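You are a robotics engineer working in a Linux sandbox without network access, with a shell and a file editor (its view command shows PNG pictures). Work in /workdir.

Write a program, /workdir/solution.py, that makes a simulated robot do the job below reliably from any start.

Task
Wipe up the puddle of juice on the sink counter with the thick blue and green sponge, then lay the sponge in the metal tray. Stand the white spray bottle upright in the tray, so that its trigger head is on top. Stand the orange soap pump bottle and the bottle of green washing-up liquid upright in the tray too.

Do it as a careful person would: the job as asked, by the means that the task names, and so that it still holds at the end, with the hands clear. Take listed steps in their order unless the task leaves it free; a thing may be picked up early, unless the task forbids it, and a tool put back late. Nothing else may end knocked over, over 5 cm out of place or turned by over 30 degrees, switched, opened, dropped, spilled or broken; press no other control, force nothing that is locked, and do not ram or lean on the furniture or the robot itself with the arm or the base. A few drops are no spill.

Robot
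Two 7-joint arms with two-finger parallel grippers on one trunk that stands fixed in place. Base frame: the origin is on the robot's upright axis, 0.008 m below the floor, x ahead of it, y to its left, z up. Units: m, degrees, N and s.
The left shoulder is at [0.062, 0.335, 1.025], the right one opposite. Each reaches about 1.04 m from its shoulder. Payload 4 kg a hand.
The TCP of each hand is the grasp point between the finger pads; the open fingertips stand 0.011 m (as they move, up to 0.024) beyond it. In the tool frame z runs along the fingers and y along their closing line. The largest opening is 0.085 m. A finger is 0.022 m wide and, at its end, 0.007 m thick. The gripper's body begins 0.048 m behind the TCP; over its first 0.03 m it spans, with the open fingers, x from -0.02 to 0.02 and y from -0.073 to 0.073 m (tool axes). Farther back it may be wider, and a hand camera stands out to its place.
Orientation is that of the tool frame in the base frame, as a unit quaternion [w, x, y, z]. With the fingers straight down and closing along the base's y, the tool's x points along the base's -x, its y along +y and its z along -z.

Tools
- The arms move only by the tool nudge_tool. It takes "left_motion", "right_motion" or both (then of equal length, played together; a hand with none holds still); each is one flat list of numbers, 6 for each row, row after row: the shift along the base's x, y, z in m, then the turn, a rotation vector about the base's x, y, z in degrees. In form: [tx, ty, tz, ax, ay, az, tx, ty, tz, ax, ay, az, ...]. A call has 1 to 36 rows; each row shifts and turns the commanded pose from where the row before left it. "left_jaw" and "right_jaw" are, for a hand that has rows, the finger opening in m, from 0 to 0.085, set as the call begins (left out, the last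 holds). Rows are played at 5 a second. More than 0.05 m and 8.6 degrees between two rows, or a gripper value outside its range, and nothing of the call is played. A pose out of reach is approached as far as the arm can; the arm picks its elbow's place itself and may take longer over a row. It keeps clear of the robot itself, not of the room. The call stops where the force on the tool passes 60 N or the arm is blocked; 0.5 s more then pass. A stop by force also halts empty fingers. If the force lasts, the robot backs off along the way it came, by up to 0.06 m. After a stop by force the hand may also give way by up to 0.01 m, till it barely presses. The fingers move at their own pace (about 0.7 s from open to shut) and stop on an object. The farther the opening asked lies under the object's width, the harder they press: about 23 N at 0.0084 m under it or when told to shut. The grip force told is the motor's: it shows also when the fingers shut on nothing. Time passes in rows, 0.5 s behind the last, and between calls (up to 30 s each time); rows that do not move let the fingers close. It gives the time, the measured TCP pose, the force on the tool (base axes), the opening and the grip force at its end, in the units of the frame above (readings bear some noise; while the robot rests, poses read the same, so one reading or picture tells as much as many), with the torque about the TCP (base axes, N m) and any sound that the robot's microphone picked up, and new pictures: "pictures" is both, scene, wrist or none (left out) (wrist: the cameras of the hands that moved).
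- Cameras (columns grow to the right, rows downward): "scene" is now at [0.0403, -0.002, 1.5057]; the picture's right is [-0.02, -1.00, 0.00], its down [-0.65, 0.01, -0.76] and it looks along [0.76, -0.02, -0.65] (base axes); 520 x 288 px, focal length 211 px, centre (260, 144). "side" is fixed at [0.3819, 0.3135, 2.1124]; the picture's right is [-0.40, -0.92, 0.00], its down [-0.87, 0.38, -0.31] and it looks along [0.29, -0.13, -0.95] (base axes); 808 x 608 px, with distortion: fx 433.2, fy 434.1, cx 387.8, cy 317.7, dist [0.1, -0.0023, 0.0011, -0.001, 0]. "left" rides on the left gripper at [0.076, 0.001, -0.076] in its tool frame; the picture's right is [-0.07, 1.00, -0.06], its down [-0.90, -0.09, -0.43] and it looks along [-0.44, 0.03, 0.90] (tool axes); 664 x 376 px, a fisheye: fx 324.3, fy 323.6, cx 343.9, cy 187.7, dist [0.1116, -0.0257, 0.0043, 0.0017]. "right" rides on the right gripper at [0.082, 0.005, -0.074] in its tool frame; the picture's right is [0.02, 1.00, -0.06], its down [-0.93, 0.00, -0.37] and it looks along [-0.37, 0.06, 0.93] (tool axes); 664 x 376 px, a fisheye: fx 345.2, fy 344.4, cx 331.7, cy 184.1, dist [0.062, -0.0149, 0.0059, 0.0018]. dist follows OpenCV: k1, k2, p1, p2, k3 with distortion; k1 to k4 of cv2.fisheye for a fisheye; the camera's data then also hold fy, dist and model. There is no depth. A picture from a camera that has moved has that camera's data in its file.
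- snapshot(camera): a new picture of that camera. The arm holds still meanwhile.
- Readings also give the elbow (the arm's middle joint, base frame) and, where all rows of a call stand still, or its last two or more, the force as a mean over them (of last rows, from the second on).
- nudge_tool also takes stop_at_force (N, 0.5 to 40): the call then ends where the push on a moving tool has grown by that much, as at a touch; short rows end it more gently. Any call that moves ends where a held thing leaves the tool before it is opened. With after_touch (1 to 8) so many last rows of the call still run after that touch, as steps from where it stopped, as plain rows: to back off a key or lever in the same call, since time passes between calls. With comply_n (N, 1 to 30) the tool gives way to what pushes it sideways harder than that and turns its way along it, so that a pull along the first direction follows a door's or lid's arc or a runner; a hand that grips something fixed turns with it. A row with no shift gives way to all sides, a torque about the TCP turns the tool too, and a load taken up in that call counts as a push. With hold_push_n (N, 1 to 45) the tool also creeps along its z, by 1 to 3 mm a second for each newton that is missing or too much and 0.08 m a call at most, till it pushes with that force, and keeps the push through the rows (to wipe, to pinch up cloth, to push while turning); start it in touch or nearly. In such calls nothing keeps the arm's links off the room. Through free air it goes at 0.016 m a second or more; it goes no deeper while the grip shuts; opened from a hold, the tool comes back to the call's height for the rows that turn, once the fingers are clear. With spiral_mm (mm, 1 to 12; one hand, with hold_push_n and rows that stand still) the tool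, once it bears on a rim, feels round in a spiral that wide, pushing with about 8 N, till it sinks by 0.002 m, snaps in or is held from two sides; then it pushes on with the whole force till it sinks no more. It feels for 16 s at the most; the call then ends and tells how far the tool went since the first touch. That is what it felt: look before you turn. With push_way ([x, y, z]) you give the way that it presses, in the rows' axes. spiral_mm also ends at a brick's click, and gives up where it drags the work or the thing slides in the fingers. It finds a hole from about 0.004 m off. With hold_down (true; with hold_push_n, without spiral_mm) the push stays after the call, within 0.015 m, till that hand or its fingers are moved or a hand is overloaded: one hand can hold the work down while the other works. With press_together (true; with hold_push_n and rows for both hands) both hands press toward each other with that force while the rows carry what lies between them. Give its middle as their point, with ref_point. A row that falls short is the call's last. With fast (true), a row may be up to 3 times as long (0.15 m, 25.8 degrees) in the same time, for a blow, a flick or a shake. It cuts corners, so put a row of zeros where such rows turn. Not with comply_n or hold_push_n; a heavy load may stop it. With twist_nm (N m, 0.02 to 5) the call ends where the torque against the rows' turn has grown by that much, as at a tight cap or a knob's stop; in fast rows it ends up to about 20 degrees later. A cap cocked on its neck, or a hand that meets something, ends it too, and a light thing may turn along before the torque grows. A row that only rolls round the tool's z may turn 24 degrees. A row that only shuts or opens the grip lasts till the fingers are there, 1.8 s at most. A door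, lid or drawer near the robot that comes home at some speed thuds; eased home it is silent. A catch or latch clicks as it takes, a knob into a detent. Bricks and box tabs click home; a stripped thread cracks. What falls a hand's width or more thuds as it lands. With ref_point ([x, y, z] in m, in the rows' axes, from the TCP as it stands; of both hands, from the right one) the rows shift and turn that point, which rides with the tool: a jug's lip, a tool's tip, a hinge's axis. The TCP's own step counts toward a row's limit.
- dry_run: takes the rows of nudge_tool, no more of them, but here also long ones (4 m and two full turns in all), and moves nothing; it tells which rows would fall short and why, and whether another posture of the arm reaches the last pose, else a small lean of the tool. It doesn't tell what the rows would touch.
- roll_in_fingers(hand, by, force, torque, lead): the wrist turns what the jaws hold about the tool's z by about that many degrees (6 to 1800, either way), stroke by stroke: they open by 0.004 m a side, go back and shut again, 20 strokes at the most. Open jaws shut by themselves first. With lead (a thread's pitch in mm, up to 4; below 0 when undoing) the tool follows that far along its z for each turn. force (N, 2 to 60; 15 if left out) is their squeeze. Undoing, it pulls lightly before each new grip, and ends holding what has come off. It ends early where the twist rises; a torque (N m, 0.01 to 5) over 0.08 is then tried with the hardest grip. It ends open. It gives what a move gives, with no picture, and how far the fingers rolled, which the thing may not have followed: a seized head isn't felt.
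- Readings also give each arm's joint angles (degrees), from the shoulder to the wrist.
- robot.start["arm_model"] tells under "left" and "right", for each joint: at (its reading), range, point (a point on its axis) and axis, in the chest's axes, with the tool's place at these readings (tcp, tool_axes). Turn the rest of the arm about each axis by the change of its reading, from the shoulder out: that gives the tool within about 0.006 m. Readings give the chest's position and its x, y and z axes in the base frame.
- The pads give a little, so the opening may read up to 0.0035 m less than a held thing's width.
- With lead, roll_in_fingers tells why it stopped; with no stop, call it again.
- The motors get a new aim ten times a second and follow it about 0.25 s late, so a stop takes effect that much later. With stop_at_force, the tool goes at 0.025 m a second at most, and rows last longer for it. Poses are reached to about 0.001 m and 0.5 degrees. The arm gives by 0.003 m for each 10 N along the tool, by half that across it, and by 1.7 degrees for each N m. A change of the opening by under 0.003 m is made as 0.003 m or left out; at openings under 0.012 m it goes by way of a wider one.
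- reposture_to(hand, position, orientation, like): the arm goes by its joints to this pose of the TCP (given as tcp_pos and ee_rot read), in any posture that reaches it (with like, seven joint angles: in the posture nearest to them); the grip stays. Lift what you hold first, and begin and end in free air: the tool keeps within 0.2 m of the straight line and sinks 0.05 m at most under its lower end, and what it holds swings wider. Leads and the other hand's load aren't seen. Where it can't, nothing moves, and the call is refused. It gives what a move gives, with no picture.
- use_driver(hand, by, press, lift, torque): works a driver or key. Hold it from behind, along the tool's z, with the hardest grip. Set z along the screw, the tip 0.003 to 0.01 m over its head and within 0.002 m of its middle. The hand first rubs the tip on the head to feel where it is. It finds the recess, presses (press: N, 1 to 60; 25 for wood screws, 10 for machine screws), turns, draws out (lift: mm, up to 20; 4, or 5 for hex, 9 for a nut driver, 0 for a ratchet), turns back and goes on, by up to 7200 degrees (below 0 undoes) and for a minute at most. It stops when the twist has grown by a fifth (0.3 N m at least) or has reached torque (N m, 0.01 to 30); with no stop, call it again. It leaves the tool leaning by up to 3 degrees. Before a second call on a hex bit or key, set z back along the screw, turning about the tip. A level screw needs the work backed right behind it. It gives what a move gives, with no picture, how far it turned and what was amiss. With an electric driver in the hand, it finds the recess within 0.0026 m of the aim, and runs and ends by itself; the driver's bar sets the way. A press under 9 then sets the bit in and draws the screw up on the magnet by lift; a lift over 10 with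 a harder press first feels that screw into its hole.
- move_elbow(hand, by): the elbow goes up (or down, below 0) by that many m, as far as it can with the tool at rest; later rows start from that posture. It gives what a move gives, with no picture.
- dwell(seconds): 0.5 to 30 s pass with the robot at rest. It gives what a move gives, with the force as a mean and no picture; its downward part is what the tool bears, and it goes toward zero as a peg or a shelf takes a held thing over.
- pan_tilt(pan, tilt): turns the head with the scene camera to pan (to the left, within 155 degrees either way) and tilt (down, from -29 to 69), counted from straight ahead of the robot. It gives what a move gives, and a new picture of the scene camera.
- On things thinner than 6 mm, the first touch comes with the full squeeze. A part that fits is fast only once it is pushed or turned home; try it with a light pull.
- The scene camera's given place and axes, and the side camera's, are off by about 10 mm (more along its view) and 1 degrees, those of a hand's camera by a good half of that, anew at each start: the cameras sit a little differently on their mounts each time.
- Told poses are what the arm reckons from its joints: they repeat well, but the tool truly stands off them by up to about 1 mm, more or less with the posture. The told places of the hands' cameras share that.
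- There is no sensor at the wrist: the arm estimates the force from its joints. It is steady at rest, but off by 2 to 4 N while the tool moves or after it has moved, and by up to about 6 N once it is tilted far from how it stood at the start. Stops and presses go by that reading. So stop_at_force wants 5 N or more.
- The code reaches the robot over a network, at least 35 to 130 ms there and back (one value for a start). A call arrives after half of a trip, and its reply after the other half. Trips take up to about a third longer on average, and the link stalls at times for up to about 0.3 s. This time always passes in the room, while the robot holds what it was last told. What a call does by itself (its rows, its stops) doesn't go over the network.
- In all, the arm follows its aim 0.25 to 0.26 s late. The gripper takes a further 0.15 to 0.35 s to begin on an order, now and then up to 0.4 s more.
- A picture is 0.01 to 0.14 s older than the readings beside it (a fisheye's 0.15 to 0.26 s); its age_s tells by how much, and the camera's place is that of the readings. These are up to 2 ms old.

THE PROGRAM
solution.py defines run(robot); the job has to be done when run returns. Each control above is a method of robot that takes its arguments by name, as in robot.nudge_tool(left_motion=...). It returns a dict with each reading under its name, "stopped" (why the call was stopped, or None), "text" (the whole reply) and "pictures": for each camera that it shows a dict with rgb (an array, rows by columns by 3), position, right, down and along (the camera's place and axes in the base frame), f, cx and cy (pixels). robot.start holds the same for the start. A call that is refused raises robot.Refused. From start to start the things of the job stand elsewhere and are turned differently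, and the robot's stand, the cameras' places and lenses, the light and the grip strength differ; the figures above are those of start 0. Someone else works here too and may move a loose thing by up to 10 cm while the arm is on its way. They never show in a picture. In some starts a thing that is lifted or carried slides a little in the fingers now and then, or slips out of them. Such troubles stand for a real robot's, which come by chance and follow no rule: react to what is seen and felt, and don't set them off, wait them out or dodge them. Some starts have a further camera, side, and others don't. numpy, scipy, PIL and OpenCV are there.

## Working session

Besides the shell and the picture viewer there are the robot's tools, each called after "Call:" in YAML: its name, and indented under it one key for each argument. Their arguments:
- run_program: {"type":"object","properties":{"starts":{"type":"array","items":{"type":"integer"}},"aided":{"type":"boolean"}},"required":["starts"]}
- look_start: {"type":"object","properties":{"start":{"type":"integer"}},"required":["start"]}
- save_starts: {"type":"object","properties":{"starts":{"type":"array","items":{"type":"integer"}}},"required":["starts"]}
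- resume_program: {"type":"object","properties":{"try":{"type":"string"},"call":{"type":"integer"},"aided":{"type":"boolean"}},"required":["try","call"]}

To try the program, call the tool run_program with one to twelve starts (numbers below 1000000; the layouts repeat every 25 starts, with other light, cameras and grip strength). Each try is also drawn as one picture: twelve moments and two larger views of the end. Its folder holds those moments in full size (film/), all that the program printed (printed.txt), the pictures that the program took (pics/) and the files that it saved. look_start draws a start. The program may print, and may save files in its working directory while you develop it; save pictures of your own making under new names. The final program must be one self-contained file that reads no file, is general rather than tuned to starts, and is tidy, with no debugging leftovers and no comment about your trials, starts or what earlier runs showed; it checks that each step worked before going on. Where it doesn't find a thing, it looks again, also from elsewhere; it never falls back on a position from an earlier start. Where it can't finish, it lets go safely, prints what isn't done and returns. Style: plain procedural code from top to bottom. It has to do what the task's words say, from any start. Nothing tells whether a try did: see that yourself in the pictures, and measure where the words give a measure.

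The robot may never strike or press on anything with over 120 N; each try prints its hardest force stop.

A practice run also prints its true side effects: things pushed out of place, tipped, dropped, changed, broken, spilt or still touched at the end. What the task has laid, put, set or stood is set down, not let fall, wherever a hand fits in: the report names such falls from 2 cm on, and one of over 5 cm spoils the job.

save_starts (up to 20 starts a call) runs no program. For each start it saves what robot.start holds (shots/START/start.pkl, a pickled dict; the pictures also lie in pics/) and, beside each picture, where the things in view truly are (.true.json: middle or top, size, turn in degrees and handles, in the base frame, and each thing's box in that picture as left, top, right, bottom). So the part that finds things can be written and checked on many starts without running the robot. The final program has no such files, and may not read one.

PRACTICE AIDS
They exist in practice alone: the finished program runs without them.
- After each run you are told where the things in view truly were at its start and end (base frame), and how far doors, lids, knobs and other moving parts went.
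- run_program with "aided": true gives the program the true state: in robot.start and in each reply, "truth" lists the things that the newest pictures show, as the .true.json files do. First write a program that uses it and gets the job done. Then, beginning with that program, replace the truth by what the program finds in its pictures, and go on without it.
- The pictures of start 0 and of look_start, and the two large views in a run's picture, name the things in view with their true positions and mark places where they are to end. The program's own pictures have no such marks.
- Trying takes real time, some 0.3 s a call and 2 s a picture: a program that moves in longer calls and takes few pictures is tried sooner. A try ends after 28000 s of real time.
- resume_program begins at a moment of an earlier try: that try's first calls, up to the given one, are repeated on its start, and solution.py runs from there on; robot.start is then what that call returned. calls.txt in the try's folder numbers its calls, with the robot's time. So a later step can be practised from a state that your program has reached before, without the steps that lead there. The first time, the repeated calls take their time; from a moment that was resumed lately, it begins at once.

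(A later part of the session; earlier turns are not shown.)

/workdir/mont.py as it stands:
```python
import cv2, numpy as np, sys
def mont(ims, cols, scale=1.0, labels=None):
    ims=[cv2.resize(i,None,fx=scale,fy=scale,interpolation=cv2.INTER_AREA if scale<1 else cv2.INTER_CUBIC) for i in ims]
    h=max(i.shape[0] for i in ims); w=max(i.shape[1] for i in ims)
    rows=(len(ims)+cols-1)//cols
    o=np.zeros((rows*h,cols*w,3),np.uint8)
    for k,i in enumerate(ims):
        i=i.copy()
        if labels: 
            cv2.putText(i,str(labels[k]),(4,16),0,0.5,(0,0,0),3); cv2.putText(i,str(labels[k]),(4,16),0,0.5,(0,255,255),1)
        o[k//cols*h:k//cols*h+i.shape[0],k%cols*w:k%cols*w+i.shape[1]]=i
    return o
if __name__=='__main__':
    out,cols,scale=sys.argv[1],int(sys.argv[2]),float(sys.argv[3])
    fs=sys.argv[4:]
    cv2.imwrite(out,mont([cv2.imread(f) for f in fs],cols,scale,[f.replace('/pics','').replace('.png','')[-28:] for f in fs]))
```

```bash
cd /workdir && cat src/60_act.py src/40_things.py src/45_puddle.py
```

```text
# ---------------------------------------------------------------- moving and looking

# The hand's place as heading and distance from its shoulder, its pitch, and its turn toward the middle.
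LOOKOUTS = ((25, 0.36, 36, 15), (-15, 0.5, 48, 5), (25, 0.58, 50, 20), (30, 0.45, 45, -25))


def rows(poses):
    return [float(value) for first, second in zip(poses, poses[1:])
            for value in (*(second - first)[:3, 3], *turn_between(first, second))]


def move(world, hand, path, pace=0.045, **options):
    """Moves a hand through some poses at so many metres a row. Tells whether it was stopped."""
    motion = rows(steps([tool_pose(world.reading, hand), *path], pace, min(8, 1 + 160 * pace))) + [0.0] * 6
    for first in range(0, len(motion), 6 * 36):
        world.reading = world.robot.nudge_tool(**{hand + "_motion": motion[first:first + 6 * 36]}, **options)
        if world.reading["stopped"]:
            return True
    return False


def go(world, hand, path, pace=0.045, **options):
    """A move that has to arrive."""
    if move(world, hand, path, pace, **options):
        raise RuntimeError(world.reading["stopped"])
    if length((tool_pose(world.reading, hand) - path[-1])[:3, 3]) > 0.012:
        raise RuntimeError("the " + hand + " hand didn't get where it was sent")


def set_jaw(world, hand, opening):
    """Opens or shuts the fingers, and gives the opening that they reach."""
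    world.reading = world.robot.nudge_tool(**{hand + "_motion": [0.0] * 6, hand + "_jaw": float(opening)})
    return world.reading[hand + "_width"]


def lookout(world, hand, station=0):
    """One of the poses high over the counter from which the hand's camera overlooks the work."""
    outward, reach, pitch, inward = LOOKOUTS[station]
    side, shoulder = SIDE[hand], world.arms[hand].shoulder
    return pose(shoulder + reach * direction(world.facing + side * outward) + 0.42 * UP,
                tool_axes(world.facing - side * inward, pitch))


def raise_elbow(world, hand):
    """Lifts the elbow if it has sunk sideways."""
    highest = wrist_and_elbow(world.arms[hand], tool_pose(world.reading, hand))[1]
    if world.reading[hand + "_elbow"][2] < highest[2] - 0.012:
        world.reading = world.robot.move_elbow(hand=hand, by=0.3)


def swing(world, hand, place):
    """Brings an empty hand from one pose high over the things to another, if possible by its
    joints, so that the elbow ends up high and the wrist unwound."""
    x, y, z, w = Rotation.from_matrix(place[:3, :3]).as_quat().tolist()
    try:
        world.reading = world.robot.reposture_to(hand=hand, position=place[:3, 3].tolist(), orientation=[w, x, y, z],
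                                                 like=ready_joints(world.arms[hand], place).tolist())
    except world.robot.Refused:
        move(world, hand, [place])


def park(world, hand):
    """Takes an empty hand back to its lookout."""
    now, goal = tool_pose(world.reading, hand), lookout(world, hand)
    if length((goal - now)[:3, 3]) > 0.02:
        route = plan_route(world, hand, now, world.reading[hand + "_width"], joint_angles(world.reading, hand))
        move(world, hand, [shifted(now, 0.2 * UP), pose(goal[:3, 3], now[:3, :3])] if route.path is None else route.path)
        if tool_pose(world.reading, hand)[2, 3] > world.height + 0.36:
            swing(world, hand, goal)


def take_pictures(world, cameras=("scene",) + HANDS):
    return [make_view(world, camera, world.robot.snapshot(camera=camera)["pictures"][camera], world.reading)
            for camera in cameras]


def look(world, cameras=("scene",) + HANDS):
    if world.hold:
        world.things[world.hold.name] = tool_pose(world.reading, world.hold.hand) @ np.linalg.inv(world.hold.grip)
    return [classify(world, view) for view in take_pictures(world, cameras)]


def pictures_from(world, station):
    """Pictures that both hands take from another lookout."""
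    for hand in HANDS:
        swing(world, hand, lookout(world, hand, station))
    views = take_pictures(world, HANDS)
    for hand in HANDS:
        swing(world, hand, lookout(world, hand))
    return views


def refresh(world, views):
    """Updates the things that aren't in a hand, and gives the names of those that were seen."""
    return [name for name in LIKE if name in world.things and name != TOWEL
            and not (world.hold and world.hold.name == name) and relocate(world, name, views)]


def take_stock(world, views):
    """Finds all the things, and the puddle. What these pictures don't show is looked for from the
    other lookouts as well. A thing that none of them shows is forgotten."""
    for station in range(1, len(LOOKOUTS) + 1):
        seen, missing = refresh(world, views), []
        for name in LIKE:
            if name not in seen and not (name == TOWEL and name in world.things) and not search(world, name, views):
                missing.append(name)
        if world.puddle is None:
            world.puddle = find_puddle(world, views, 0.47 if station < len(LOOKOUTS) else 0.4)
        if station == len(LOOKOUTS) or world.puddle and set(missing) <= {TOWEL}:
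            break
        views = views + [classify(world, view) for view in pictures_from(world, station)]
    for name in set(missing) - {TRAY}:
        world.things.pop(name, None)


def survey(world):
    """Raises the arms, and finds the counter and all that is on it."""
    start = world.reading
    for hand in HANDS:
        now, shoulder = tool_pose(world.reading, hand), world.arms[hand].shoulder
        lean = turn(20 * direction(heading_of(now[:3, 3] - shoulder) - 90))
        move(world, hand, [pose(shoulder, lean) @ shifted(now, -shoulder)])
    for hand in HANDS:
        swing(world, hand, lookout(world, hand))
    world.reading = world.robot.pan_tilt(pan=world.facing, tilt=40)
    views = [make_view(world, "scene", world.reading["pictures"]["scene"], world.reading)]
    views += take_pictures(world, HANDS) + pictures_from(world, 1)
    calibrate(world, views + [make_view(world, hand, start["pictures"][hand], start) for hand in HANDS])
    find_counter(world, views)
    take_stock(world, views)


# ---------------------------------------------------------------- finding the things

# The likeness from which on a thing counts as seen; they are looked for in this order.
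LIKE = {SOAP: 0.45, SPRAY: 0.42, SPONGE: 0.6, LIQUID: 0.58, TRAY: 0.4, TOWEL: 0.3}


def paint(view, shape, place):
    """The window of the picture around a shape, the number of the part that shows in each of
    its pixels, and the pixels that a centimetre spans there. None if it is out of sight."""
    points = transform(place, corners(shape))
    pixels, distances = project(view, points), length(points - view.pose[:3, 3])
    span = int(np.clip(0.01 * view.focal[0] / distances.mean(), 2, 12))
    low = np.maximum(pixels.min(0).astype(int) - span - 2, 0)
    high = np.minimum(pixels.max(0).astype(int) + span + 3, view.hidden.shape[::-1])
    if (high <= low).any():
        return None
    parts = np.zeros((high - low)[::-1], np.uint8)
    ends = np.cumsum([0] + [len(points) for _, points in shape])
    depths = np.add.reduceat(distances, ends[:-1]) / np.diff(ends)
    depths += [colour in ("clear", "plastic") for colour, _ in shape]
    for index in np.argsort(-depths):
        fill_hull(parts, pixels[ends[index]:ends[index + 1]] - low, int(index) + 1)
    return np.s_[low[1]:high[1], low[0]:high[0]], parts, span


def in_sight(world, view, names):
    """True where neither the robot nor one of these things is in the way."""
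    shown = ~view.hidden
    for name in names:
        painted = paint(view, world.shapes[name], world.things[name])
        if painted:
            shown[painted[0]] &= cv2.dilate(painted[1], np.ones((3, 3), np.uint8)) == 0
    return shown


def evidence(world, name, view, place=None):
    """For each colour of a thing, how much each pixel speaks for (+1) or against (-1) it.
    Pixels say nothing where the robot or a nearer thing is in the way."""
    limit = np.inf if place is None or name == TRAY else length((place - view.pose)[:2, 3]) + 0.02
    shown = in_sight(world, view, [other for other, at in world.things.items()
                                   if other not in (name, TRAY) and length((at - view.pose)[:2, 3]) < limit])
    return view, {colour: np.float32((2 * view.colours[colour] - 1) * shown) for colour, _ in world.shapes[name]}, shown


def agreement(evidences, shape, place):
    """The sum of the evidence over the pixels that a shape would cover."""
    total = 0
    for view, gains, _ in evidences:
        painted = paint(view, shape, place)
        for number, (colour, _) in enumerate(shape if painted else [], 1):
            total += gains[colour][painted[0]][painted[1] == number].sum()
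    return total


def colour_sums(view, shown, shape, place, colour):
    """The amount of a colour and the area, in square centimetres, where a shape would show that
    colour; then the same for a band around it."""
    painted = paint(view, shape, place)
    if not painted:
        return np.zeros((2, 2))
    window, parts, span = painted
    inside = np.array([False] + [own.endswith(colour) for own, _ in shape])[parts]
    around = cv2.dilate(np.uint8(inside), np.ones((2 * span + 1,) * 2, np.uint8)) > parts
    patches = [view.colours[colour][window][patch & shown[window]] for patch in (inside, around)]
    return np.array([(patch.sum(), len(patch)) for patch in patches]) / span ** 2


def likeness(evidences, shape, place):
    """Near 1 where the pictures show the shape's colours inside its outline and not around it."""
    contrasts = []
    for colour in {colour.split()[-1] for colour, _ in shape} - {"clear", "plastic", "cap", "foam"}:
        amounts, areas = sum(colour_sums(view, shown, shape, place, colour) for view, _, shown in evidences).T
        contrasts.append(amounts / (areas + 2) @ (1, -0.7))
    return np.mean(contrasts)


def sightings(evidences, shape, place):
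    """In how many of the pictures a shape would show; a part of it counts as a part."""
    points = transform(place, corners(shape))
    return sum(sample(np.float32(shown), project(view, points)).mean() for view, _, shown in evidences)


def resting_poses(world, name, upset):
    """The ways in which a thing can rest on the counter at the origin, before any turn about z."""
    spins = [(0, 0, 0)]
    if upset and name not in (TRAY, TOWEL):
        spins += [(90, 0, 0), (180 if name == SPONGE else -90, 0, 0)]
    shape = world.shapes[name]
    return [pose((*-(axes @ shape[0][1].mean(0))[:2], -(corners(shape) @ axes[2]).min()), axes) for axes in turn(spins)]


def rough_places(world, name, views, spots, rest):
    """The few spots and turns at which sample points of the shape best meet their colours."""
    turns = np.arange(0, 180 if name == TRAY else 360, 20)
    scores = np.zeros((len(turns), len(spots)))
    for view in views:
        gains = evidence(world, name, view)[1]
        for colour, points in world.shapes[name]:
            middle = points.mean(0)
            probes = [(middle, 1)]
            if name == TRAY:
                probes = [(middle + scale * (point - middle), weight) for point in points[1:12:3]
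                          for scale, weight in ((0.4, 1), (0.85, 1), (1.2, -1))]
            for probe, weight in probes if colour != "clear" else []:
                offsets = turn_about_z(turns) @ transform(rest, [probe])[0]
                scores += weight * sample(gains[colour], project(view, spots + offsets[:, None]))
    found = []
    for _ in range(8):
        row, column = np.unravel_index(np.argmax(scores), scores.shape)
        found.append([*spots[column, :2], turns[row]])
        scores[:, length(spots - spots[column]) < 0.05] = -np.inf
    return found


def find(world, name, views, around=None, upset=False):
    """The resting pose of a thing that fits the pictures best, and its likeness."""
    spots = counter_spots(world, 0.012, 0.04).reshape(-1, 3)
    if around is not None:
        spots = spots[length((spots - around)[:, :2]) < (0.35 if upset else 0.16)]
    shape, candidates = world.shapes[name], []

    def placed(values, rest):
        spot = np.array([*values[:2], world.height])
        raised = name != TRAY and TRAY in world.things and depth_in_tray(world, spot) > 0
        return pose(spot + raised * TRAY_FLOOR * UP, turn_about_z(values[2])) @ rest

    def settle(values, rest, strides, rounds):
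        seen = [evidence(world, name, view, placed(values, rest)) for view in views]
        values, score = climb(lambda trial: agreement(seen, shape, placed(trial, rest)), values, strides, rounds)
        place = placed(values, rest)
        return SimpleNamespace(values=values, rest=rest, score=score,
                               likeness=likeness(seen, shape, place) * ramp(sightings(seen, shape, place), 0, 0.5 * len(views)))

    for rest in resting_poses(world, name, upset):
        candidates += [settle(values, rest, (0.01, 0.01, 20), 1) for values in rough_places(world, name, views, spots, rest)]
    best = max(candidates, key=lambda fit: fit.likeness)
    best = max((settle(best.values + (0, 0, spin), best.rest, (0.006, 0.006, 20), 2) for spin in (0, 90, 180, 270)),
               key=lambda fit: fit.score)
    best = settle(best.values, best.rest, (0.002, 0.002, 4), 3)
    return placed(best.values, best.rest), best.likeness


def depth_in_tray(world, points):
    """How far points lie inside the tray's rim, seen from above."""
    local = (points - world.things[TRAY][:3, 3]) @ world.things[TRAY][:3, :2]
    return (corners(world.shapes[TRAY]).max(0)[:2] - abs(local)).min(-1)


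def fit_tray_size(world, views):
    """Refines the tray's pose together with its size."""
    place = world.things[TRAY]
    seen = [evidence(world, TRAY, view) for view in views]

    def moved(values):
        return place @ pose((*values[:2], 0), turn_about_z(values[2]))

    best, _ = climb(lambda values: agreement(seen, tray_shape(values[3]), moved(values)),
                    (0, 0, 0, 0.36), (0.004, 0.004, 2, 0.01), 4)
    world.things[TRAY], world.shapes[TRAY] = moved(best), tray_shape(best[3])


def search(world, name, views, around=None):
    """Looks for a thing, standing or else lying, and notes its pose. Tells whether it was found."""
    place, quality = find(world, name, views, around)
    if quality < LIKE[name] + 0.15:
        place, quality = find(world, name, views, around, upset=True)
    if quality < LIKE[name]:
        return False
    new, world.things[name] = name not in world.things, place
    if new and name == TRAY:
        fit_tray_size(world, views)
    return True


def relocate(world, name, views):
    """Follows a thing that was seen before. Tells whether these pictures show it."""
    place, shape = world.things[name], world.shapes[name]
    views = [view for view in views if name != TRAY or view.pose[2, 3] > world.height + 0.45]
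    seen = [evidence(world, name, view, place) for view in views]
    if sightings(seen, shape, place) < 0.6:
        return False

    def moved(values):
        return pose(place[:3, 3] + (*values[:2], 0), turn_about_z(values[2]) @ place[:3, :3])

    best, _ = climb(lambda values: agreement(seen, shape, moved(values)), (0, 0, 0), (0.004, 0.004, 6), 4)
    if length(best[:2]) > 0.015 or likeness(seen, shape, moved(best)) < 0.75 * LIKE[name]:
        return search(world, name, views, place[:3, 3])
    world.things[name] = moved(best)
    return True


def locate_in_hand(world, hold, views):
    """The pose of the held thing, which may have slid down or swung between the fingers.
    Each change has to earn its price in evidence."""
    tool, shape, before = tool_pose(world.reading, hold.hand), world.shapes[hold.name], world.things[hold.name]
    seen = [evidence(world, hold.name, view, before) for view in views]
    weights = [length(transform(before, corners(shape)) - view.pose[:3, 3]).min() ** 1.5 for view in views]
    for view, gains, shown in seen:
        for colour in gains:  # evidence counts from midway between the thing and its background
            amounts, areas = colour_sums(view, shown, shape, before, colour).T
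            gains[colour] -= np.clip(np.mean((2 * amounts - areas) / (areas + 0.5)), -0.8, 0.8) * shown

    def moved(values):
        x, y, z, swing, spin, lean = values
        return tool @ pose((x, y, z), turn((lean, swing, 0))) @ np.linalg.inv(hold.grip) @ pose(axes=turn_about_z(spin))

    def score(values):
        total = np.dot([agreement([one], shape, moved(values)) for one in seen], weights)
        price = abs(values) @ (1, 5, 1, 0.006, 0.0005, 0.018) + 20 * max(tool[2, :3] @ values[:3], 0)
        return total - abs(total) * price

    start = max((np.r_[-slide * tool[2, :3], 0, 0, 0] for slide in np.arange(0, 0.05, 0.004)), key=score)
    return moved(climb(score, start, (0.006, 0.002, 0.006, 4, 8, 2), 4)[0])


# ---------------------------------------------------------------- finding the puddle

def bare_counter(world, views, points):
    """A top view of a 2 mm grid on the counter, without the robot and the things. Juice absorbs
    green light, so it gives the slopes of green and of green over red, and the bends of green."""
    derivatives = weights = 0
    for view in views:
        shown = in_sight(world, view, world.things)
        shown &= cv2.blur(view.colours["warm"] + view.colours["blue"], (5, 5)) > 0.5
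        pixels = project(view, points)
        weight = cv2.erode(np.float32(sample(np.float32(shown), pixels) > 0.99), np.ones((9, 9), np.uint8))
        weight *= (view.focal[0] / 300 / length(points - view.pose[:3, 3])) ** 2
        red, green, _ = np.moveaxis(np.log(sample(np.float32(view.rgb), pixels) + 20), -1, 0)
        layers = [(green, (1, 0)), (green, (0, 1)), (green - red, (1, 0)), (green - red, (0, 1)),
                  (green, (2, 0)), (green, (1, 1)), (green, (0, 2))]
        derivatives = derivatives + weight * [ndimage.gaussian_filter(layer, 1.4, order) for layer, order in layers]
        weights = weights + weight
    return np.split(derivatives / (weights + 1e-9), [2, 4])


def redness(world, views, outline):
    """For the visible points inside an outline, how much redder they are than the tile around."""
    middle = outline.mean(0)
    scales = np.r_[np.sqrt(np.linspace(0.02, 0.9, 12)), 1.4, 1.5, 1.6]
    points = middle + scales[:, None, None] * (outline - middle)
    total = weights = 0
    for view in views:
        pixels = project(view, points)
        shown = cv2.erode(np.float32(in_sight(world, view, world.things)), np.ones((5, 5), np.uint8))
        shown = (sample(shown, pixels) > 0.99) & (sample(view.colours["warm"], pixels) > 0.5)
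        red = sample(chroma(view), pixels)[..., 0]
        if shown[12:].sum() > 20:
            weight = shown[:12] * view.focal[0] / length(middle - view.pose[:3, 3])
            total, weights = total + weight * (red[:12] - np.median(red[12:][shown[12:]])), weights + weight
    return np.extract(weights, total / np.maximum(weights, 1))


def find_puddle(world, views, least):
    """The oval on the tiles along which a sharp, dark rim is most distinct, and the juice's tint.
    None if it is less distinct than asked."""
    points = counter_spots(world, 0.002)
    slopes, tints, bends = (part / (ndimage.uniform_filter(np.linalg.norm(part, axis=0), 15) + 0.002)
                            for part in bare_counter(world, views, points))
    normals = direction(np.arange(0, 360, 10))[:, :2]

    def along(factors, layers):
        return np.float32(np.clip(np.tensordot(factors, layers, 1), -1, 1))

    rims = [along([x * x, 2 * x * y, y * y], bends) + along([x, y], tints)
            + np.roll(along([x, y], slopes), (-round(1.5 * x), -round(1.5 * y)), (0, 1)) / 2 for x, y in normals]
    outline, best = None, least
    for radius, heading in grid(np.arange(13, 27, 1.5), np.arange(0, 180, 30)):
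        oval = turn_about_z(heading)[:2, :2] * (radius * 1.15, radius / 1.15)
        offsets = np.int32(np.round(normals @ oval / length(normals @ oval)[:, None] @ oval.T))
        arcs = np.array([np.roll(rim, -offset, (0, 1)) for rim, offset in zip(rims, offsets)])
        arcs = arcs.reshape((9, -1) + arcs.shape[1:]).mean(1) / 2.5
        scores = (arcs.mean(0) - 0.5 * arcs.std(0)) * np.sqrt(radius / 20)
        if scores.max() > best:
            middle = np.unravel_index(np.argmax(scores), scores.shape)
            outline, best = points[tuple(np.clip(middle + offsets, 0, np.array(scores.shape) - 1).T)], scores.max()
    if outline is None:
        return None
    return SimpleNamespace(outline=outline, tint=np.median(np.r_[redness(world, views, outline), 0]), wiped=False, gone=False, q=best)
```

```bash
cd /workdir && cat src/30_camera.py src/35_counter.py; cat debug_tail.py t35.py t36.py t16.py par.sh drop_tail.py
```

```text
# ---------------------------------------------------------------- cameras

def project(view, points):
    """Pixel positions of base-frame points."""
    x, y, z = np.moveaxis((points - view.pose[:3, 3]) @ view.pose[:3, :3], -1, 0)
    radius = np.hypot(x, y) + 1e-9
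    scale = np.interp(np.arctan2(radius, z), view.angles, view.radii) / radius
    return np.stack([x * scale, y * scale], -1) * view.focal + view.centre


def sample(image, pixels):
    """Image values at pixel positions, zero outside the picture."""
    flat = np.float32(pixels).reshape(-1, 2)
    rows = np.pad(flat, ((0, -len(flat) % 512), (0, 0))).reshape(-1, 512, 2)
    values = cv2.remap(image, rows, None, cv2.INTER_LINEAR).reshape((-1,) + image.shape[2:])
    return values[:len(flat)].reshape(pixels.shape[:-1] + image.shape[2:])


def fill_hull(image, pixels, value):
    cv2.fillConvexPoly(image, cv2.convexHull(np.int32(np.round(pixels * 16))), value, cv2.LINE_8, 4)


def make_view(world, camera, picture, reading):
    """A picture together with its lens, its place and the robot's state."""
    angles = np.linspace(0, 1.5, 300)
    if picture.get("model") == "fisheye":
        radii = angles * np.polyval([*picture["dist"][::-1], 1], angles ** 2)
    else:
        radii = np.tan(angles)
    told = pose(picture["position"], np.c_[picture["right"], picture["down"], picture["along"]])
    return SimpleNamespace(camera=camera, rgb=np.asarray(picture["rgb"], np.uint8), reading=reading,
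                           told=told, pose=told @ world.mounts[camera], angles=angles, radii=radii,
                           focal=np.array([picture["f"], picture.get("fy", picture["f"])]),
                           centre=np.array([picture["cx"], picture["cy"]]) - 0.5)


def robot_mask(world, view):
    """True where the robot's own arms hide the room."""
    mask = np.zeros(view.rgb.shape[:2], np.uint8)
    ball = grid(*[(-1, 0, 1)] * 3)
    ball = 0.058 * ball / np.maximum(length(ball), 1)[:, None]
    for hand in HANDS:
        boxes = hand_boxes(view.reading[hand + "_width"])[:8 if hand == view.camera else None]
        solids = [transform(tool_pose(view.reading, hand), grid(*box.T)) for box in boxes]
        joints = forward(world.arms[hand], joint_angles(view.reading, hand))[1]
        for first, second in zip(joints[[0, 1, 3]], joints[[1, 3, 5]]):
            stops = np.linspace(first, second, 6)
            solids += [np.r_[ball + a, ball + b] for a, b in zip(stops, stops[1:])]
        for solid in solids:
            solid = solid[(solid - view.pose[:3, 3]) @ view.pose[:3, 2] > 0.01]
            if len(solid):
                fill_hull(mask, project(view, solid), 1)
    return cv2.dilate(mask, np.ones((7, 7), np.uint8)) > 0


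def locate_camera_by_fingers(views):
    """The shift of a hand camera, in its own axes, that lays the pads' edges onto the pictures."""
    first = views[0]
    (_, inner, back), (top, outer, tip) = hand_boxes(first.reading[first.camera + "_width"])[0]
    edges = [[(top, outer, back), (top, outer, tip)], [(top, outer, tip), (top, inner, tip)],
             [(top, inner, back), (top, inner, tip)], [(top, inner, tip), (-top, inner, tip)],
             [(-top, inner, tip), (-top, inner, back)]]
    points = np.array([np.linspace(a, b, 14)[1:-1] * (1, side, 1) for a, b in edges for side in (1, -1)])
    points = transform(tool_pose(first.reading, first.camera), points)
    images = [np.log(cv2.GaussianBlur(np.float32(view.rgb), (0, 0), 1) + 20) for view in views]

    def contrast(shifts):
        pixels = project(first, points - (np.atleast_2d(shifts) @ first.pose[:3, :3].T)[:, None, None])
        across = np.gradient(pixels, axis=-2)[..., ::-1] * (1, -1)
        across *= 1.5 / length(across)[..., None]
        pixels, across = pixels.reshape(len(pixels), -1, 2), across.reshape(len(pixels), -1, 2)
        steps = [length(sample(image, pixels + across) - sample(image, pixels - across)) for image in images]
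        inside = pixels[..., 1] < first.rgb.shape[0] - 3
        return (np.sqrt(np.mean(steps, 0)) * inside).sum(1) / (inside.sum(1) + 10)

    shifts = grid(*[np.arange(-0.012, 0.0121, 0.001)] * 2, np.arange(-0.018, 0.0181, 0.002))
    start = shifts[np.argmax(contrast(shifts))]
    return climb(lambda shift: contrast(shift)[0], start, [0.0005, 0.0005, 0.001], 3)[0]


def ramp(values, zero, one):
    return np.clip((values - zero) / (one - zero), 0, 1)


def chroma(view):
    """The logarithms of red over green and of blue over green."""
    logs = np.log(cv2.GaussianBlur(np.float32(view.rgb), (0, 0), 0.7) + 8)
    return logs[..., ::2] - logs[..., 1:2]


def colour_cast(views):
    """The chroma that grey things have in these pictures."""
    values = np.concatenate([chroma(view)[(view.rgb.min(2) > 70) & (view.rgb.max(2) < 250)] for view in views])
    cast = np.zeros(2, np.float32)
    for reach in (0.16, 0.12, 0.08, 0.08):
        near = length(values - cast) < reach
        if near.any():
            cast = np.median(values[near], 0)
    return cast


def classify(world, view):
    """Gives the view its map, from 0 to 1, of each colour."""
    red, blue = np.moveaxis(chroma(view) - world.casts[view.camera], -1, 0)
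    view.hidden = robot_mask(world, view) | (view.rgb.max(2) < 8)
    bright = cv2.GaussianBlur(np.float32(view.rgb.max(2)), (0, 0), 0.7)
    slope = blue / np.maximum(-red, 0.01)
    grey = ramp(np.hypot(red, blue), 0.2, 0.08)
    white = grey * ramp(bright, 60, 190)
    teal = ramp(-red, 0.15, 0.45) * ramp(abs(slope), 0.45, 0.25)
    view.colours = {
        "grey": grey, "white": white, "teal": teal,
        "label": np.maximum(white, ramp(-red, 0.03, 0.12) * ramp(slope, 0.45, 0.25)),
        "warm": ramp(red, 0.03, 0.13) * ramp(red - blue, 0.15, 0.35),
        "orange": ramp(red, 0.28, 0.55) * ramp(bright, 60, 130),
        "green": ramp(-red - 0.38 * blue, 0.1, 0.3) * ramp(-blue, 0.02, 0.16) * ramp(-slope, 0.2, 0.4),
        "blue": ramp(blue - red, 0.1, 0.28) * ramp(slope, 0.3, 0.5) * ramp(-red, 0, 0.06),
        "yellow": ramp(-blue, 0.12, 0.3) * ramp(red, 0, 0.06) * ramp(red, 0.38, 0.3)}
    view.colours["foam"] = 0.6 * view.colours["blue"]
    view.colours["glossy green"] = 0.35 + 0.5 * view.colours["green"]
    view.colours["cap"] = 0.2 + grey * (0.5 + 0.3 * ramp(bright / (cv2.blur(bright, (45, 45)) + 1), 1.05, 1.4))
    view.colours["plastic"] = 0.5 + 0.2 * ramp(bright, 90, 40)
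    view.colours["clear"] = np.full_like(grey, 0.5)
    return view


def align_on_tiles(world, views):
    """Finds the counter's height, and the cameras' small turns, at which all pictures show
    the same pattern of tiles."""
    area = grid(np.arange(-0.1, 1.3, 0.006), np.arange(-1.1, 1.1, 0.006))
    layers = []
    for view in views:
        yellow, blue = view.colours["yellow"], view.colours["blue"]
        layers.append(np.dstack([yellow - blue, yellow + blue]) * ~view.hidden[..., None])

    def disagreement(images, poses, points):
        seen = np.array([sample(image, project(SimpleNamespace(**dict(vars(view), pose=place)), points))
                         for view, image, place in zip(views, images, poses)])
        sign, weight = seen[..., 0] / (seen[..., 1] + 0.01), ramp(seen[..., 1], 0.5, 0.7)
        mean = (sign * weight).sum(0) / (weight.sum(0) + 1e-6)
        return (sign - mean) * weight, mean, weight

    def mounts(values):
        result = {"scene": pose(0.008 * values[6:9], turn(0.7 * values[9:12]))}
        for hand, spin in zip(HANDS, (values[:3], values[3:6])):
            view = next(view for view in views if view.camera == hand)
            fingers = (np.linalg.inv(view.told) @ tool_pose(view.reading, hand))[:3, 3]
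            result[hand] = pose(fingers, turn(0.4 * spin)) @ pose(-fingers) @ world.mounts[hand]
        return result

    def at_height(points, height):
        return np.c_[points, np.full(len(points), height)]

    def misses(values):
        trial = mounts(values)
        poses = [view.told @ trial[view.camera] for view in views]
        return disagreement(images, poses, at_height(borders, height + 0.03 * values[12]))[0].ravel()

    images = [cv2.GaussianBlur(layer, (0, 0), view.focal[0] / 90) for view, layer in zip(views, layers)]
    poses = [view.pose for view in views]
    height = min(np.arange(0.78, 1.06, 0.01),
                 key=lambda z: np.sum(disagreement(images, poses, at_height(area[::5], z))[0] ** 2))
    _, mean, weight = disagreement(images, poses, at_height(area, height))
    borders = area[(abs(mean) < 0.85) & (weight.sum(0) > 1.9)]
    values = np.zeros(13)
    for spread in (0.6, 0.4, 0.3, 0.2, 0.2, 0.2, 0.2):
        errors = misses(values)
        slopes = np.array([(misses(values + step) - misses(values - step)) / 0.4 for step in 0.2 * np.eye(13)])
        weighted = slopes / (1 + (errors / spread) ** 2)
        values -= np.linalg.solve(weighted @ slopes.T + 0.5 * np.eye(13), weighted @ errors + 0.5 * values)
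    world.mounts, world.height = mounts(values), height + 0.03 * values[12]


def calibrate(world, views):
    """Finds each camera's colour cast and its seat on its mount, and the counter's height."""
    for camera in world.mounts:
        own = [view for view in views if view.camera == camera]
        world.casts[camera] = colour_cast(own)
        if camera in HANDS:
            world.mounts[camera] = pose(locate_camera_by_fingers(own))
    for view in views:
        view.pose = view.told @ world.mounts[view.camera]
        classify(world, view)
    align_on_tiles(world, views)
    for view in views:
        view.pose = view.told @ world.mounts[view.camera]


# ---------------------------------------------------------------- the counter

def mosaic(views, colour, points):
    """The mean share of a colour at these points, and how many pictures show each point."""
    total = count = 0
    for view in views:
        layers = np.float32(np.dstack([view.colours[colour], np.ones(view.hidden.shape)]) * ~view.hidden[..., None])
        values = sample(layers, project(view, points))
        total, count = total + values[..., 0], count + values[..., 1]
    return total / (count + 1e-6), count


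def find_counter(world, views):
    """Finds the direction toward the wall, and how far along it the tiles begin and end.
    The floor may be yellow and the wall blue, so each colour tells only one edge."""
    points = grid(np.arange(-0.1, 1.5, 0.004), np.arange(-1.1, 1.1, 0.004), [world.height])
    points[:, :2] += np.random.default_rng(0).uniform(-0.002, 0.002, (len(points), 2))
    bins, tiles = np.arange(-1, 2, 0.004), {}
    for colour in ("blue", "yellow"):
        share, count = mosaic(views, colour, points)
        tiles[colour] = points[(share > 0.6) & (count > 1.5)]

    def edges(colour, heading):
        profile = np.histogram(tiles[colour] @ direction(heading), bins)[0].astype(float)
        return ndimage.gaussian_filter1d(profile, 2, order=1)

    heading = max(np.arange(-75, 75, 0.5), key=lambda angle: np.sum(edges("blue", angle) ** 2)
                  + np.sum(edges("blue", angle + 90) ** 2))
    heading = min((angle for angle in (heading - 90, heading, heading + 90) if abs(angle) < 90),
                  key=lambda angle: np.std(tiles["blue"] @ direction(angle)))
    world.wallward = direction(heading)
    near, far = np.percentile(tiles["blue"] @ world.wallward, 5), np.percentile(tiles["yellow"] @ world.wallward, 97)
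    world.front = bins[np.argmax(edges("blue", heading) * (abs(bins[1:] - near) < 0.12))]
    world.back = bins[np.argmin(edges("yellow", heading) * (abs(bins[1:] - far) < 0.15))]


def counter_spots(world, spacing, overhang=0.0):
    """A grid of points on the counter, in rows along the wall."""
    xs = np.arange(world.front - overhang, world.back, spacing)
    spots = grid(xs, np.arange(-1.1, 1.1, spacing), [world.height]) @ turn_about_z(heading_of(world.wallward)).T
    return spots.reshape(len(xs), -1, 3)


# ================================================================ development logging
import pickle as _pk, time as _time, traceback as _tb
_L = SimpleNamespace(f=None, n=0, truth={}, k=0, clock=0)
_NAMES = {'spray bottle': SPRAY, 'hand soap bottle': SOAP, 'washing-up liquid bottle': LIQUID, 'baking tray': TRAY, 'sponge': SPONGE}
_MID = {SPRAY: (0.003, 0, 0.135), SOAP: (0, 0, 0.069), LIQUID: (0, 0, 0.1015), TRAY: (0, 0, 0.0125), SPONGE: (0, 0, 0.016), TOWEL: (0, 0, 0)}
def _log(*a):
    print('%6.1f' % _L.clock, *a, file=_L.f, flush=True)
def _r(v, k=3): return np.round(np.asarray(v, float), k).tolist()
def _err(name, place):
    c = transform(place, [_MID[name]])[0]; t = _L.truth.get(name)
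    s = '%s at %s yaw %.0f tilt %.0f' % (name[:6], _r(c), heading_of(place[:3, 0]), tilt_of(place))
    if t: s += ' ERR %s' % np.int32(np.round((c - t['centre']) * 1000)).tolist() + (' dyaw %.0f truetilt %s' % (wrap(2 * (heading_of(place[:3, 0]) - t['yaw'])) / 2, t['tilt']) if 'yaw' in t else '')
    return s
class _Robot:
    def __init__(s, r): s.r, s.start, s.Refused = r, r.start, r.Refused
    def __getattr__(s, name):
        def call(**kw):
            _L.n += 1
            try: rep = getattr(s.r, name)(**kw)
            except s.Refused as e:
                _log('#%d' % _L.n, name, 'REFUSED', e); raise
            _L.clock = rep.get('clock', _L.clock); ch = ''
            for t in rep.get('truth') or []:
                n = _NAMES.get(t['name'])
                if n:
                    o = _L.truth.get(n)
                    if o and (length(np.subtract(o['centre'], t['centre'])) > 0.0025 or abs(o.get('tilt', 0) - t.get('tilt', 0)) > 1): ch += ' T:%s %s y%s t%s' % (n[:4], t['centre'], t.get('yaw'), t.get('tilt'))
                    _L.truth[n] = t
            if name != 'snapshot':
                h = kw.get('hand') or ('left' if 'left_motion' in kw else 'right')
                _log('#%d' % _L.n, name[:5], h[0], len(kw.get(h + '_motion', [])) // 6, {k: v for k, v in kw.items() if k[-6:] != 'motion' and k not in ('hand', 'position', 'orientation', 'like', 'push_way')} or '', rep[h + '_tcp_pos'], 'F', rep[h + '_force'], 'w', rep[h + '_width'], rep[h + '_grip_force'], 'q', np.int32(rep[h + '_joint angles']).tolist(), (rep['stopped'] or '').replace('the force on the tool changed by as much as was asked', 'FORCE')[11:130], [(k, rep[k]) for k in rep if k not in s.start and 'allow' not in k and k != 'taken' and 'mean f' not in k and 'stopped in' not in k] or '', ch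)
            elif ch: _log('#%d' % _L.n, 'snap', ch)
            return rep
        return call
def _dump(world, views, tag):
    _L.k += 1
    w = {k: v for k, v in vars(world).items() if k not in ('robot', 'reading', 'views')}
    strip = lambda r: {k: v for k, v in r.items() if k != 'pictures'}
    vs = [dict({k: x for k, x in vars(v).items() if k not in ('colours', 'hidden')}, reading=strip(v.reading), rgb=cv2.imencode('.png', v.rgb)[1]) for v in views]
    _pk.dump(dict(world=dict(w, reading=strip(world.reading)), views=vs, truth=dict(_L.truth), call=_L.n), open('look%02d.pkl' % _L.k, 'wb'))
    _log('LOOK', _L.k, tag)
def _hook(name, after):
    f = globals()[name]
    def g(*a, **k):
        r = f(*a, **k); after(r, *a, **k); return r
    globals()[name] = g
_hook('look', lambda r, w, *a, **k: _dump(w, r, ''))
_hook('find_counter', lambda r, w, v: _dump(w, v, 'survey h %.4f front %.3f back %.3f' % (w.height, w.front, w.back)))
_hook('find', lambda r, w, n, *a, **k: _log('  find', k or '', _err(n, r[0]), 'q %.2f' % r[1]))
_hook('relocate', lambda r, w, n, *a, **k: _log('  reloc', r, _err(n, w.things[n])))
_hook('locate_in_hand', lambda r, w, h, v: _log('  INHAND', _err(h.name, r), 'slid %.0f' % (1000 * (np.linalg.inv(r) @ tool_pose(w.reading, h.hand) - h.taken)[2, 3]), '| before', _err(h.name, w.things[h.name])[6:]))
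_hook('find_puddle', lambda r, *a, **k: _log('  puddle', r and (_r(r.outline.mean(0)), 'q %.2f tint %.3f' % (r.q, r.tint))))
_hook('redness', lambda r, *a: _log('  redness', len(r), _r(np.percentile(np.r_[r, 0], (50, 98)))))
def _plan(p, w, n, *a, **k):
    if 'effort' not in k:
        if not np.isfinite(p.cost): return _log('PICK', n, 'none')
        g = p.hold.grip
        _log('PICK %s %s az %.0f pitch %.0f h %.3f skew %.0f cost %.1f' % (n, p.hold.hand, heading_of(g[:3, 2] + 1e-3 * g[:3, 0]), np.degrees(np.arcsin(-g[2, 2])), g[2, 3], length(turn_between(w.things[n] @ g, p.arrival)), p.cost))
_hook('plan_pick', _plan)
_run, _print = run, print
def print(*a, **k):
    _print(*a, **k)
    if 'file' not in k: _log('PRINT', *a)
def run(robot):
    _L.f = open('log.txt', 'w'); _L.n = _L.k = 0; _L.truth = {}; t = _time.time()
    try: _run(_Robot(robot))
    except Exception: _log(_tb.format_exc()); raise
    _log('END real %.0f s cpu %.0f s' % (_time.time() - t, _time.process_time()))
"""Offline: can a toppled bottle be stood up again?"""
from dev import *; M=load(); from _all import *; import lk,re,copy,os
if not os.path.exists('lying.pkl'):
    cases=[]; rng=np.random.default_rng(1)
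    for d in sorted(glob.glob('runs/01[57]_start*')):
        r='%d:%s'%(int(d[5:8]),d.split('start')[1]); by={}
        for k in sorted(int(re.search(r'look(\d+)', f).group(1)) for f in glob.glob(d + '/look*.pkl')):
            w,vs,t=lk.load_look(M,r,k,False)
            if getattr(w,'hold',None) and w.hold.name!=SPONGE: by.setdefault(w.hold.name,[]).append(w)
        for n,ws in by.items():
            for where in ('start','rim'):
                w=copy.deepcopy(ws[0]); w.hold=None
                line=blend(ws[0].things[n],ws[-1].things[n],np.linspace(0,1,40))
                p=line[0] if where=='start' else line[np.argmin(abs(depth_in_tray(w,line[:,:3,3])))]
                for _ in range(30):
                    s=rng.choice((-1,1)); yaw=heading_of(p[:3,0])+rng.normal()*25
                    q=pose(p[:3,3]+rng.normal(size=3)*0.02,turn_about_z(yaw))@pose((0,-s*0.05,0),turn((90*s,0,0)))
                    dep=depth_in_tray(w,transform(q,BULK[n])); q=at_level(n,q,w.height+TRAY_FLOOR*(dep.min()>0))
                    if (dep.min()>0 or dep.max()<0) and gaps(w,BOXES[n],q[None],obstacles(w,n,False))[0]>0.001 and (transform(q,[(0,0,.06)])[0]@w.wallward>w.front):
                        w.things[n]=q; cases.append((r,n,where,w)); break
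    pickle.dump(cases,open('lying.pkl','wb')); print(len(cases)); sys.exit()
cases=pickle.load(open('lying.pkl','rb')); out=[]
for i,(r,n,where,w) in list(enumerate(cases))[int(sys.argv[1])::2]:
    t=time.time(); c=plan_pick(w,n,tray_goals(w,n,TRAY_CORNERS),effort=1).cost; c2=np.nan
    if c>8: c2=plan_pick(w,n,handy_goals(w,n),effort=1).cost
    p=w.things[n]; neck=transform(p,[GRASPS[n][-1].grip[:3,3]])[0]
    h=min(HANDS,key=lambda h:length((neck-w.arms[h].shoulder)[:2])); v=neck-w.arms[h].shoulder
    out.append((i,r,n[:5],where,c,c2,length(v[:2]),abs(wrap(heading_of(p[:3,2])-heading_of(-v))),depth_in_tray(w,neck),time.time()-t))
pickle.dump(out,open('v/t35_%s.pkl'%sys.argv[1],'wb'))
import pickle,numpy as np,sys
R=sorted(pickle.load(open('v/t35_0.pkl','rb'))+pickle.load(open('v/t35_1.pkl','rb')),key=lambda r:(r[2],r[3],r[6]))
for n in ('spray','soap ','washi'):
    for wh in ('start','rim'):
        S=[r for r in R if r[2]==n and r[3]==wh]; b=np.array([np.nanmin(r[4:6]) for r in S])
        print(n,wh,len(S),'good',(b<10).sum(),'ok',(b<25).sum(),'time %.0f'%max(r[9] for r in S),'| fails (i reach angle depth):',' '.join('%d:%.2f/%.0f/%.2f'%(r[0],*r[6:9]) for r,c in zip(S,b) if c>=25))
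from dev import *; M=load(); from _all import *
W=pickle.load(open('worlds.pkl','rb')); S=list(map(int,sys.argv[1:]))
def desc(p):
    if not np.isfinite(p.cost): return 'NONE'
    g=p.hold.grip; return '%s %s az%4.0f p%2.0f h%.3f %.1f'%(p.hold.name[:4],p.hold.hand[0],heading_of(g[:3,2]+g[:3,0]*1e-3),np.degrees(np.arcsin(-g[2,2])),g[2,3],p.cost)
for s,o in surveys():
    if s not in S: continue
    w=W[s]; w.reading=o[2]; t=time.time(); line=f'{s:2d}'
    left=[SPONGE,SPRAY,SOAP,LIQUID]
    while left:
        names=left[:1] if len(left)>2 else left
        try: n,c=choose_corner(w,names,left if len(left)<4 else [SPRAY])
        except RuntimeError as e: line+=' | FAIL '+names[0]; left.remove(names[0]); continue
        p=plan_pick(w,n,tray_goals(w,n,[c])); w.things[n]=p.goal; left.remove(n); line+=' | '+desc(p)
    print(line,round(time.time()-t),flush=True)
export OMP_NUM_THREADS=1 OPENBLAS_NUM_THREADS=1
python3 $1 0 1 2 3 4 5 6 7 8 > /tmp/a 2>&1 & python3 $1 9 10 11 13 14 15 16 18 19 > /tmp/b 2>&1; wait; cat /tmp/a /tmp/b

# ---- practice harness: lets each bottle go once while it crosses the rim
import os as _os
_S = int(_os.getcwd().split('start')[-1]) if 'start' in _os.getcwd() else 0
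_DROP = {BOTTLES[_S % 3]}
_go = go
def go(world, hand, path, pace=0.045, **options):
    if world.hold and world.hold.name in _DROP:
        fine = steps([tool_pose(world.reading, hand), *path], 0.004, 2)
        d = depth_in_tray(world, (fine @ np.linalg.inv(world.hold.grip))[:, :3, 3])
        want = (0.008, -0.008)[_S // 3 % 2]
        if d.max() > want:
            _DROP.discard(world.hold.name)
            _go(world, hand, [fine[np.argmax(d > want)]], pace)
            set_jaw(world, hand, OPEN)
            move(world, hand, [shifted(tool_pose(world.reading, hand), 0.05 * UP)])
            raise RuntimeError('HARNESS DROP')
    _go(world, hand, path, pace, **options)
```

```bash
cd /workdir && export OMP_NUM_THREADS=1 OPENBLAS_NUM_THREADS=1; python3 t36.py; cat dev.py | head -40
```

```text
spray start 20 good 16 ok 16 time 1 | fails (i reach angle depth): 60:0.67/171/-0.27 107:0.70/175/-0.28 96:0.76/153/-0.34 30:0.82/90/-0.46
spray rim 19 good 16 ok 16 time 1 | fails (i reach angle depth): 73:0.73/153/-0.07 91:0.92/161/-0.11 49:0.97/167/-0.19
soap  start 20 good 9 ok 10 time 11 | fails (i reach angle depth): 26:0.78/72/-0.30 50:0.82/72/-0.26 74:0.85/122/-0.22 97:0.87/66/-0.16 2:0.87/83/-0.10 86:0.87/109/-0.07 56:0.88/162/-0.19 16:0.91/102/-0.18 80:0.92/93/-0.23 44:0.96/111/-0.21
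soap  rim 20 good 6 ok 6 time 1 | fails (i reach angle depth): 33:0.70/131/-0.16 98:0.77/85/-0.17 116:0.78/138/-0.09 57:0.79/154/-0.16 21:0.83/82/-0.13 93:0.87/167/-0.12 110:0.87/134/-0.17 45:0.88/127/-0.14 104:0.92/136/-0.13 3:0.96/122/-0.16 81:0.97/118/-0.18 63:0.97/139/-0.18 51:1.00/141/-0.13 69:1.01/166/-0.19
washi start 20 good 13 ok 13 time 8 | fails (i reach angle depth): 111:0.89/125/-0.07 88:0.92/85/-0.37 105:0.93/154/-0.42 14:0.97/142/-0.26 94:0.99/124/-0.56 10:1.00/147/-0.18 40:1.00/123/-0.37
washi rim 20 good 6 ok 6 time 1 | fails (i reach angle depth): 71:0.78/165/-0.25 35:0.80/179/-0.26 118:0.80/162/-0.22 59:0.83/150/-0.23 5:0.88/118/-0.20 41:0.88/127/-0.26 23:0.89/152/-0.23 89:0.90/176/-0.19 53:0.94/165/-0.21 100:0.98/152/-0.18 77:0.98/165/-0.26 83:0.99/171/-0.15 47:1.02/163/-0.23 65:1.02/176/-0.21
import glob,pickle,json,sys,time
from mont import mont
def load(upto='99'):
    src=''.join(open(f).read() for f in sorted(glob.glob('/workdir/src/[0-9]*.py')) if f.split('/')[-1][:2]<=upto)
    import os; t='/workdir/v/_all%d'%os.getpid(); open(t,'w').write(src); os.replace(t,'/workdir/_all.py')
    import importlib; return importlib.import_module('_all')
def surveys():
    d={}
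    for f in glob.glob('/workdir/runs/00[56]_start*/survey.pkl'):
        d[int(f.split('start')[1].split('/')[0])]=f
    for s in sorted(d): yield s,pickle.load(open(d[s],'rb'))
def truth0(s):
    d={}
    for f in glob.glob(f'/workdir/shots/{s}/pics/*.true.json'):
        for o in json.load(open(f))['things']: d[o['name']]=o
    return d
def survey_world(M,o):
    import numpy as np
    w=M.SimpleNamespace(arms={h:M.arm_from_model(o[0],h) for h in M.HANDS},casts={},things={},shapes=dict(M.SHAPES),mounts={c:np.eye(4) for c in('left','right','scene')})
    views=[M.make_view(w,c,p,r) for r in o for c,p in r['pictures'].items() if c!='side' and not (c=='scene' and r is o[0])]
    return w,views
def true_poses(M,things):
    import numpy as np
    d={o['name']:o for o in things} if isinstance(things,list) else things; out={}
    for n,k in(('spray bottle',M.SPRAY),('hand soap bottle',M.SOAP),('washing-up liquid bottle',M.LIQUID),('baking tray',M.TRAY)):
        if n in d:
            o=d[n]; yaw=o['yaw']+(180 if k==M.SPRAY else 0)
            if k==M.SPRAY and 'spray bottle trigger' in d and o['tilt']<30:
                t=np.array(d['spray bottle trigger']['centre'])-o['centre']
                if abs(M.wrap(M.heading_of(t)-yaw))>90: yaw+=180
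            p=np.array(o['centre'])-[0,0,o['size'][2]/2]
            if k==M.SPRAY: p=p-0.003*M.direction(yaw)
            out[k]=M.pose(p,M.turn_about_z(yaw))
    if 'sponge' in d:
        o=d['sponge']; c=np.array(o['corners'])[:,:2]; a,b=c[1]-c[0]+c[2]-c[3],c[2]-c[1]+c[3]-c[0]
        e=a if np.linalg.norm(a)>np.linalg.norm(b) else b
        out[M.SPONGE]=M.pose(np.array(o['centre'])-[0,0,0.0165],M.turn_about_z(M.heading_of(e)))
    return out
def calibrated(M,only=None):
    cal=pickle.load(open('/workdir/cal.pkl','rb'))
```

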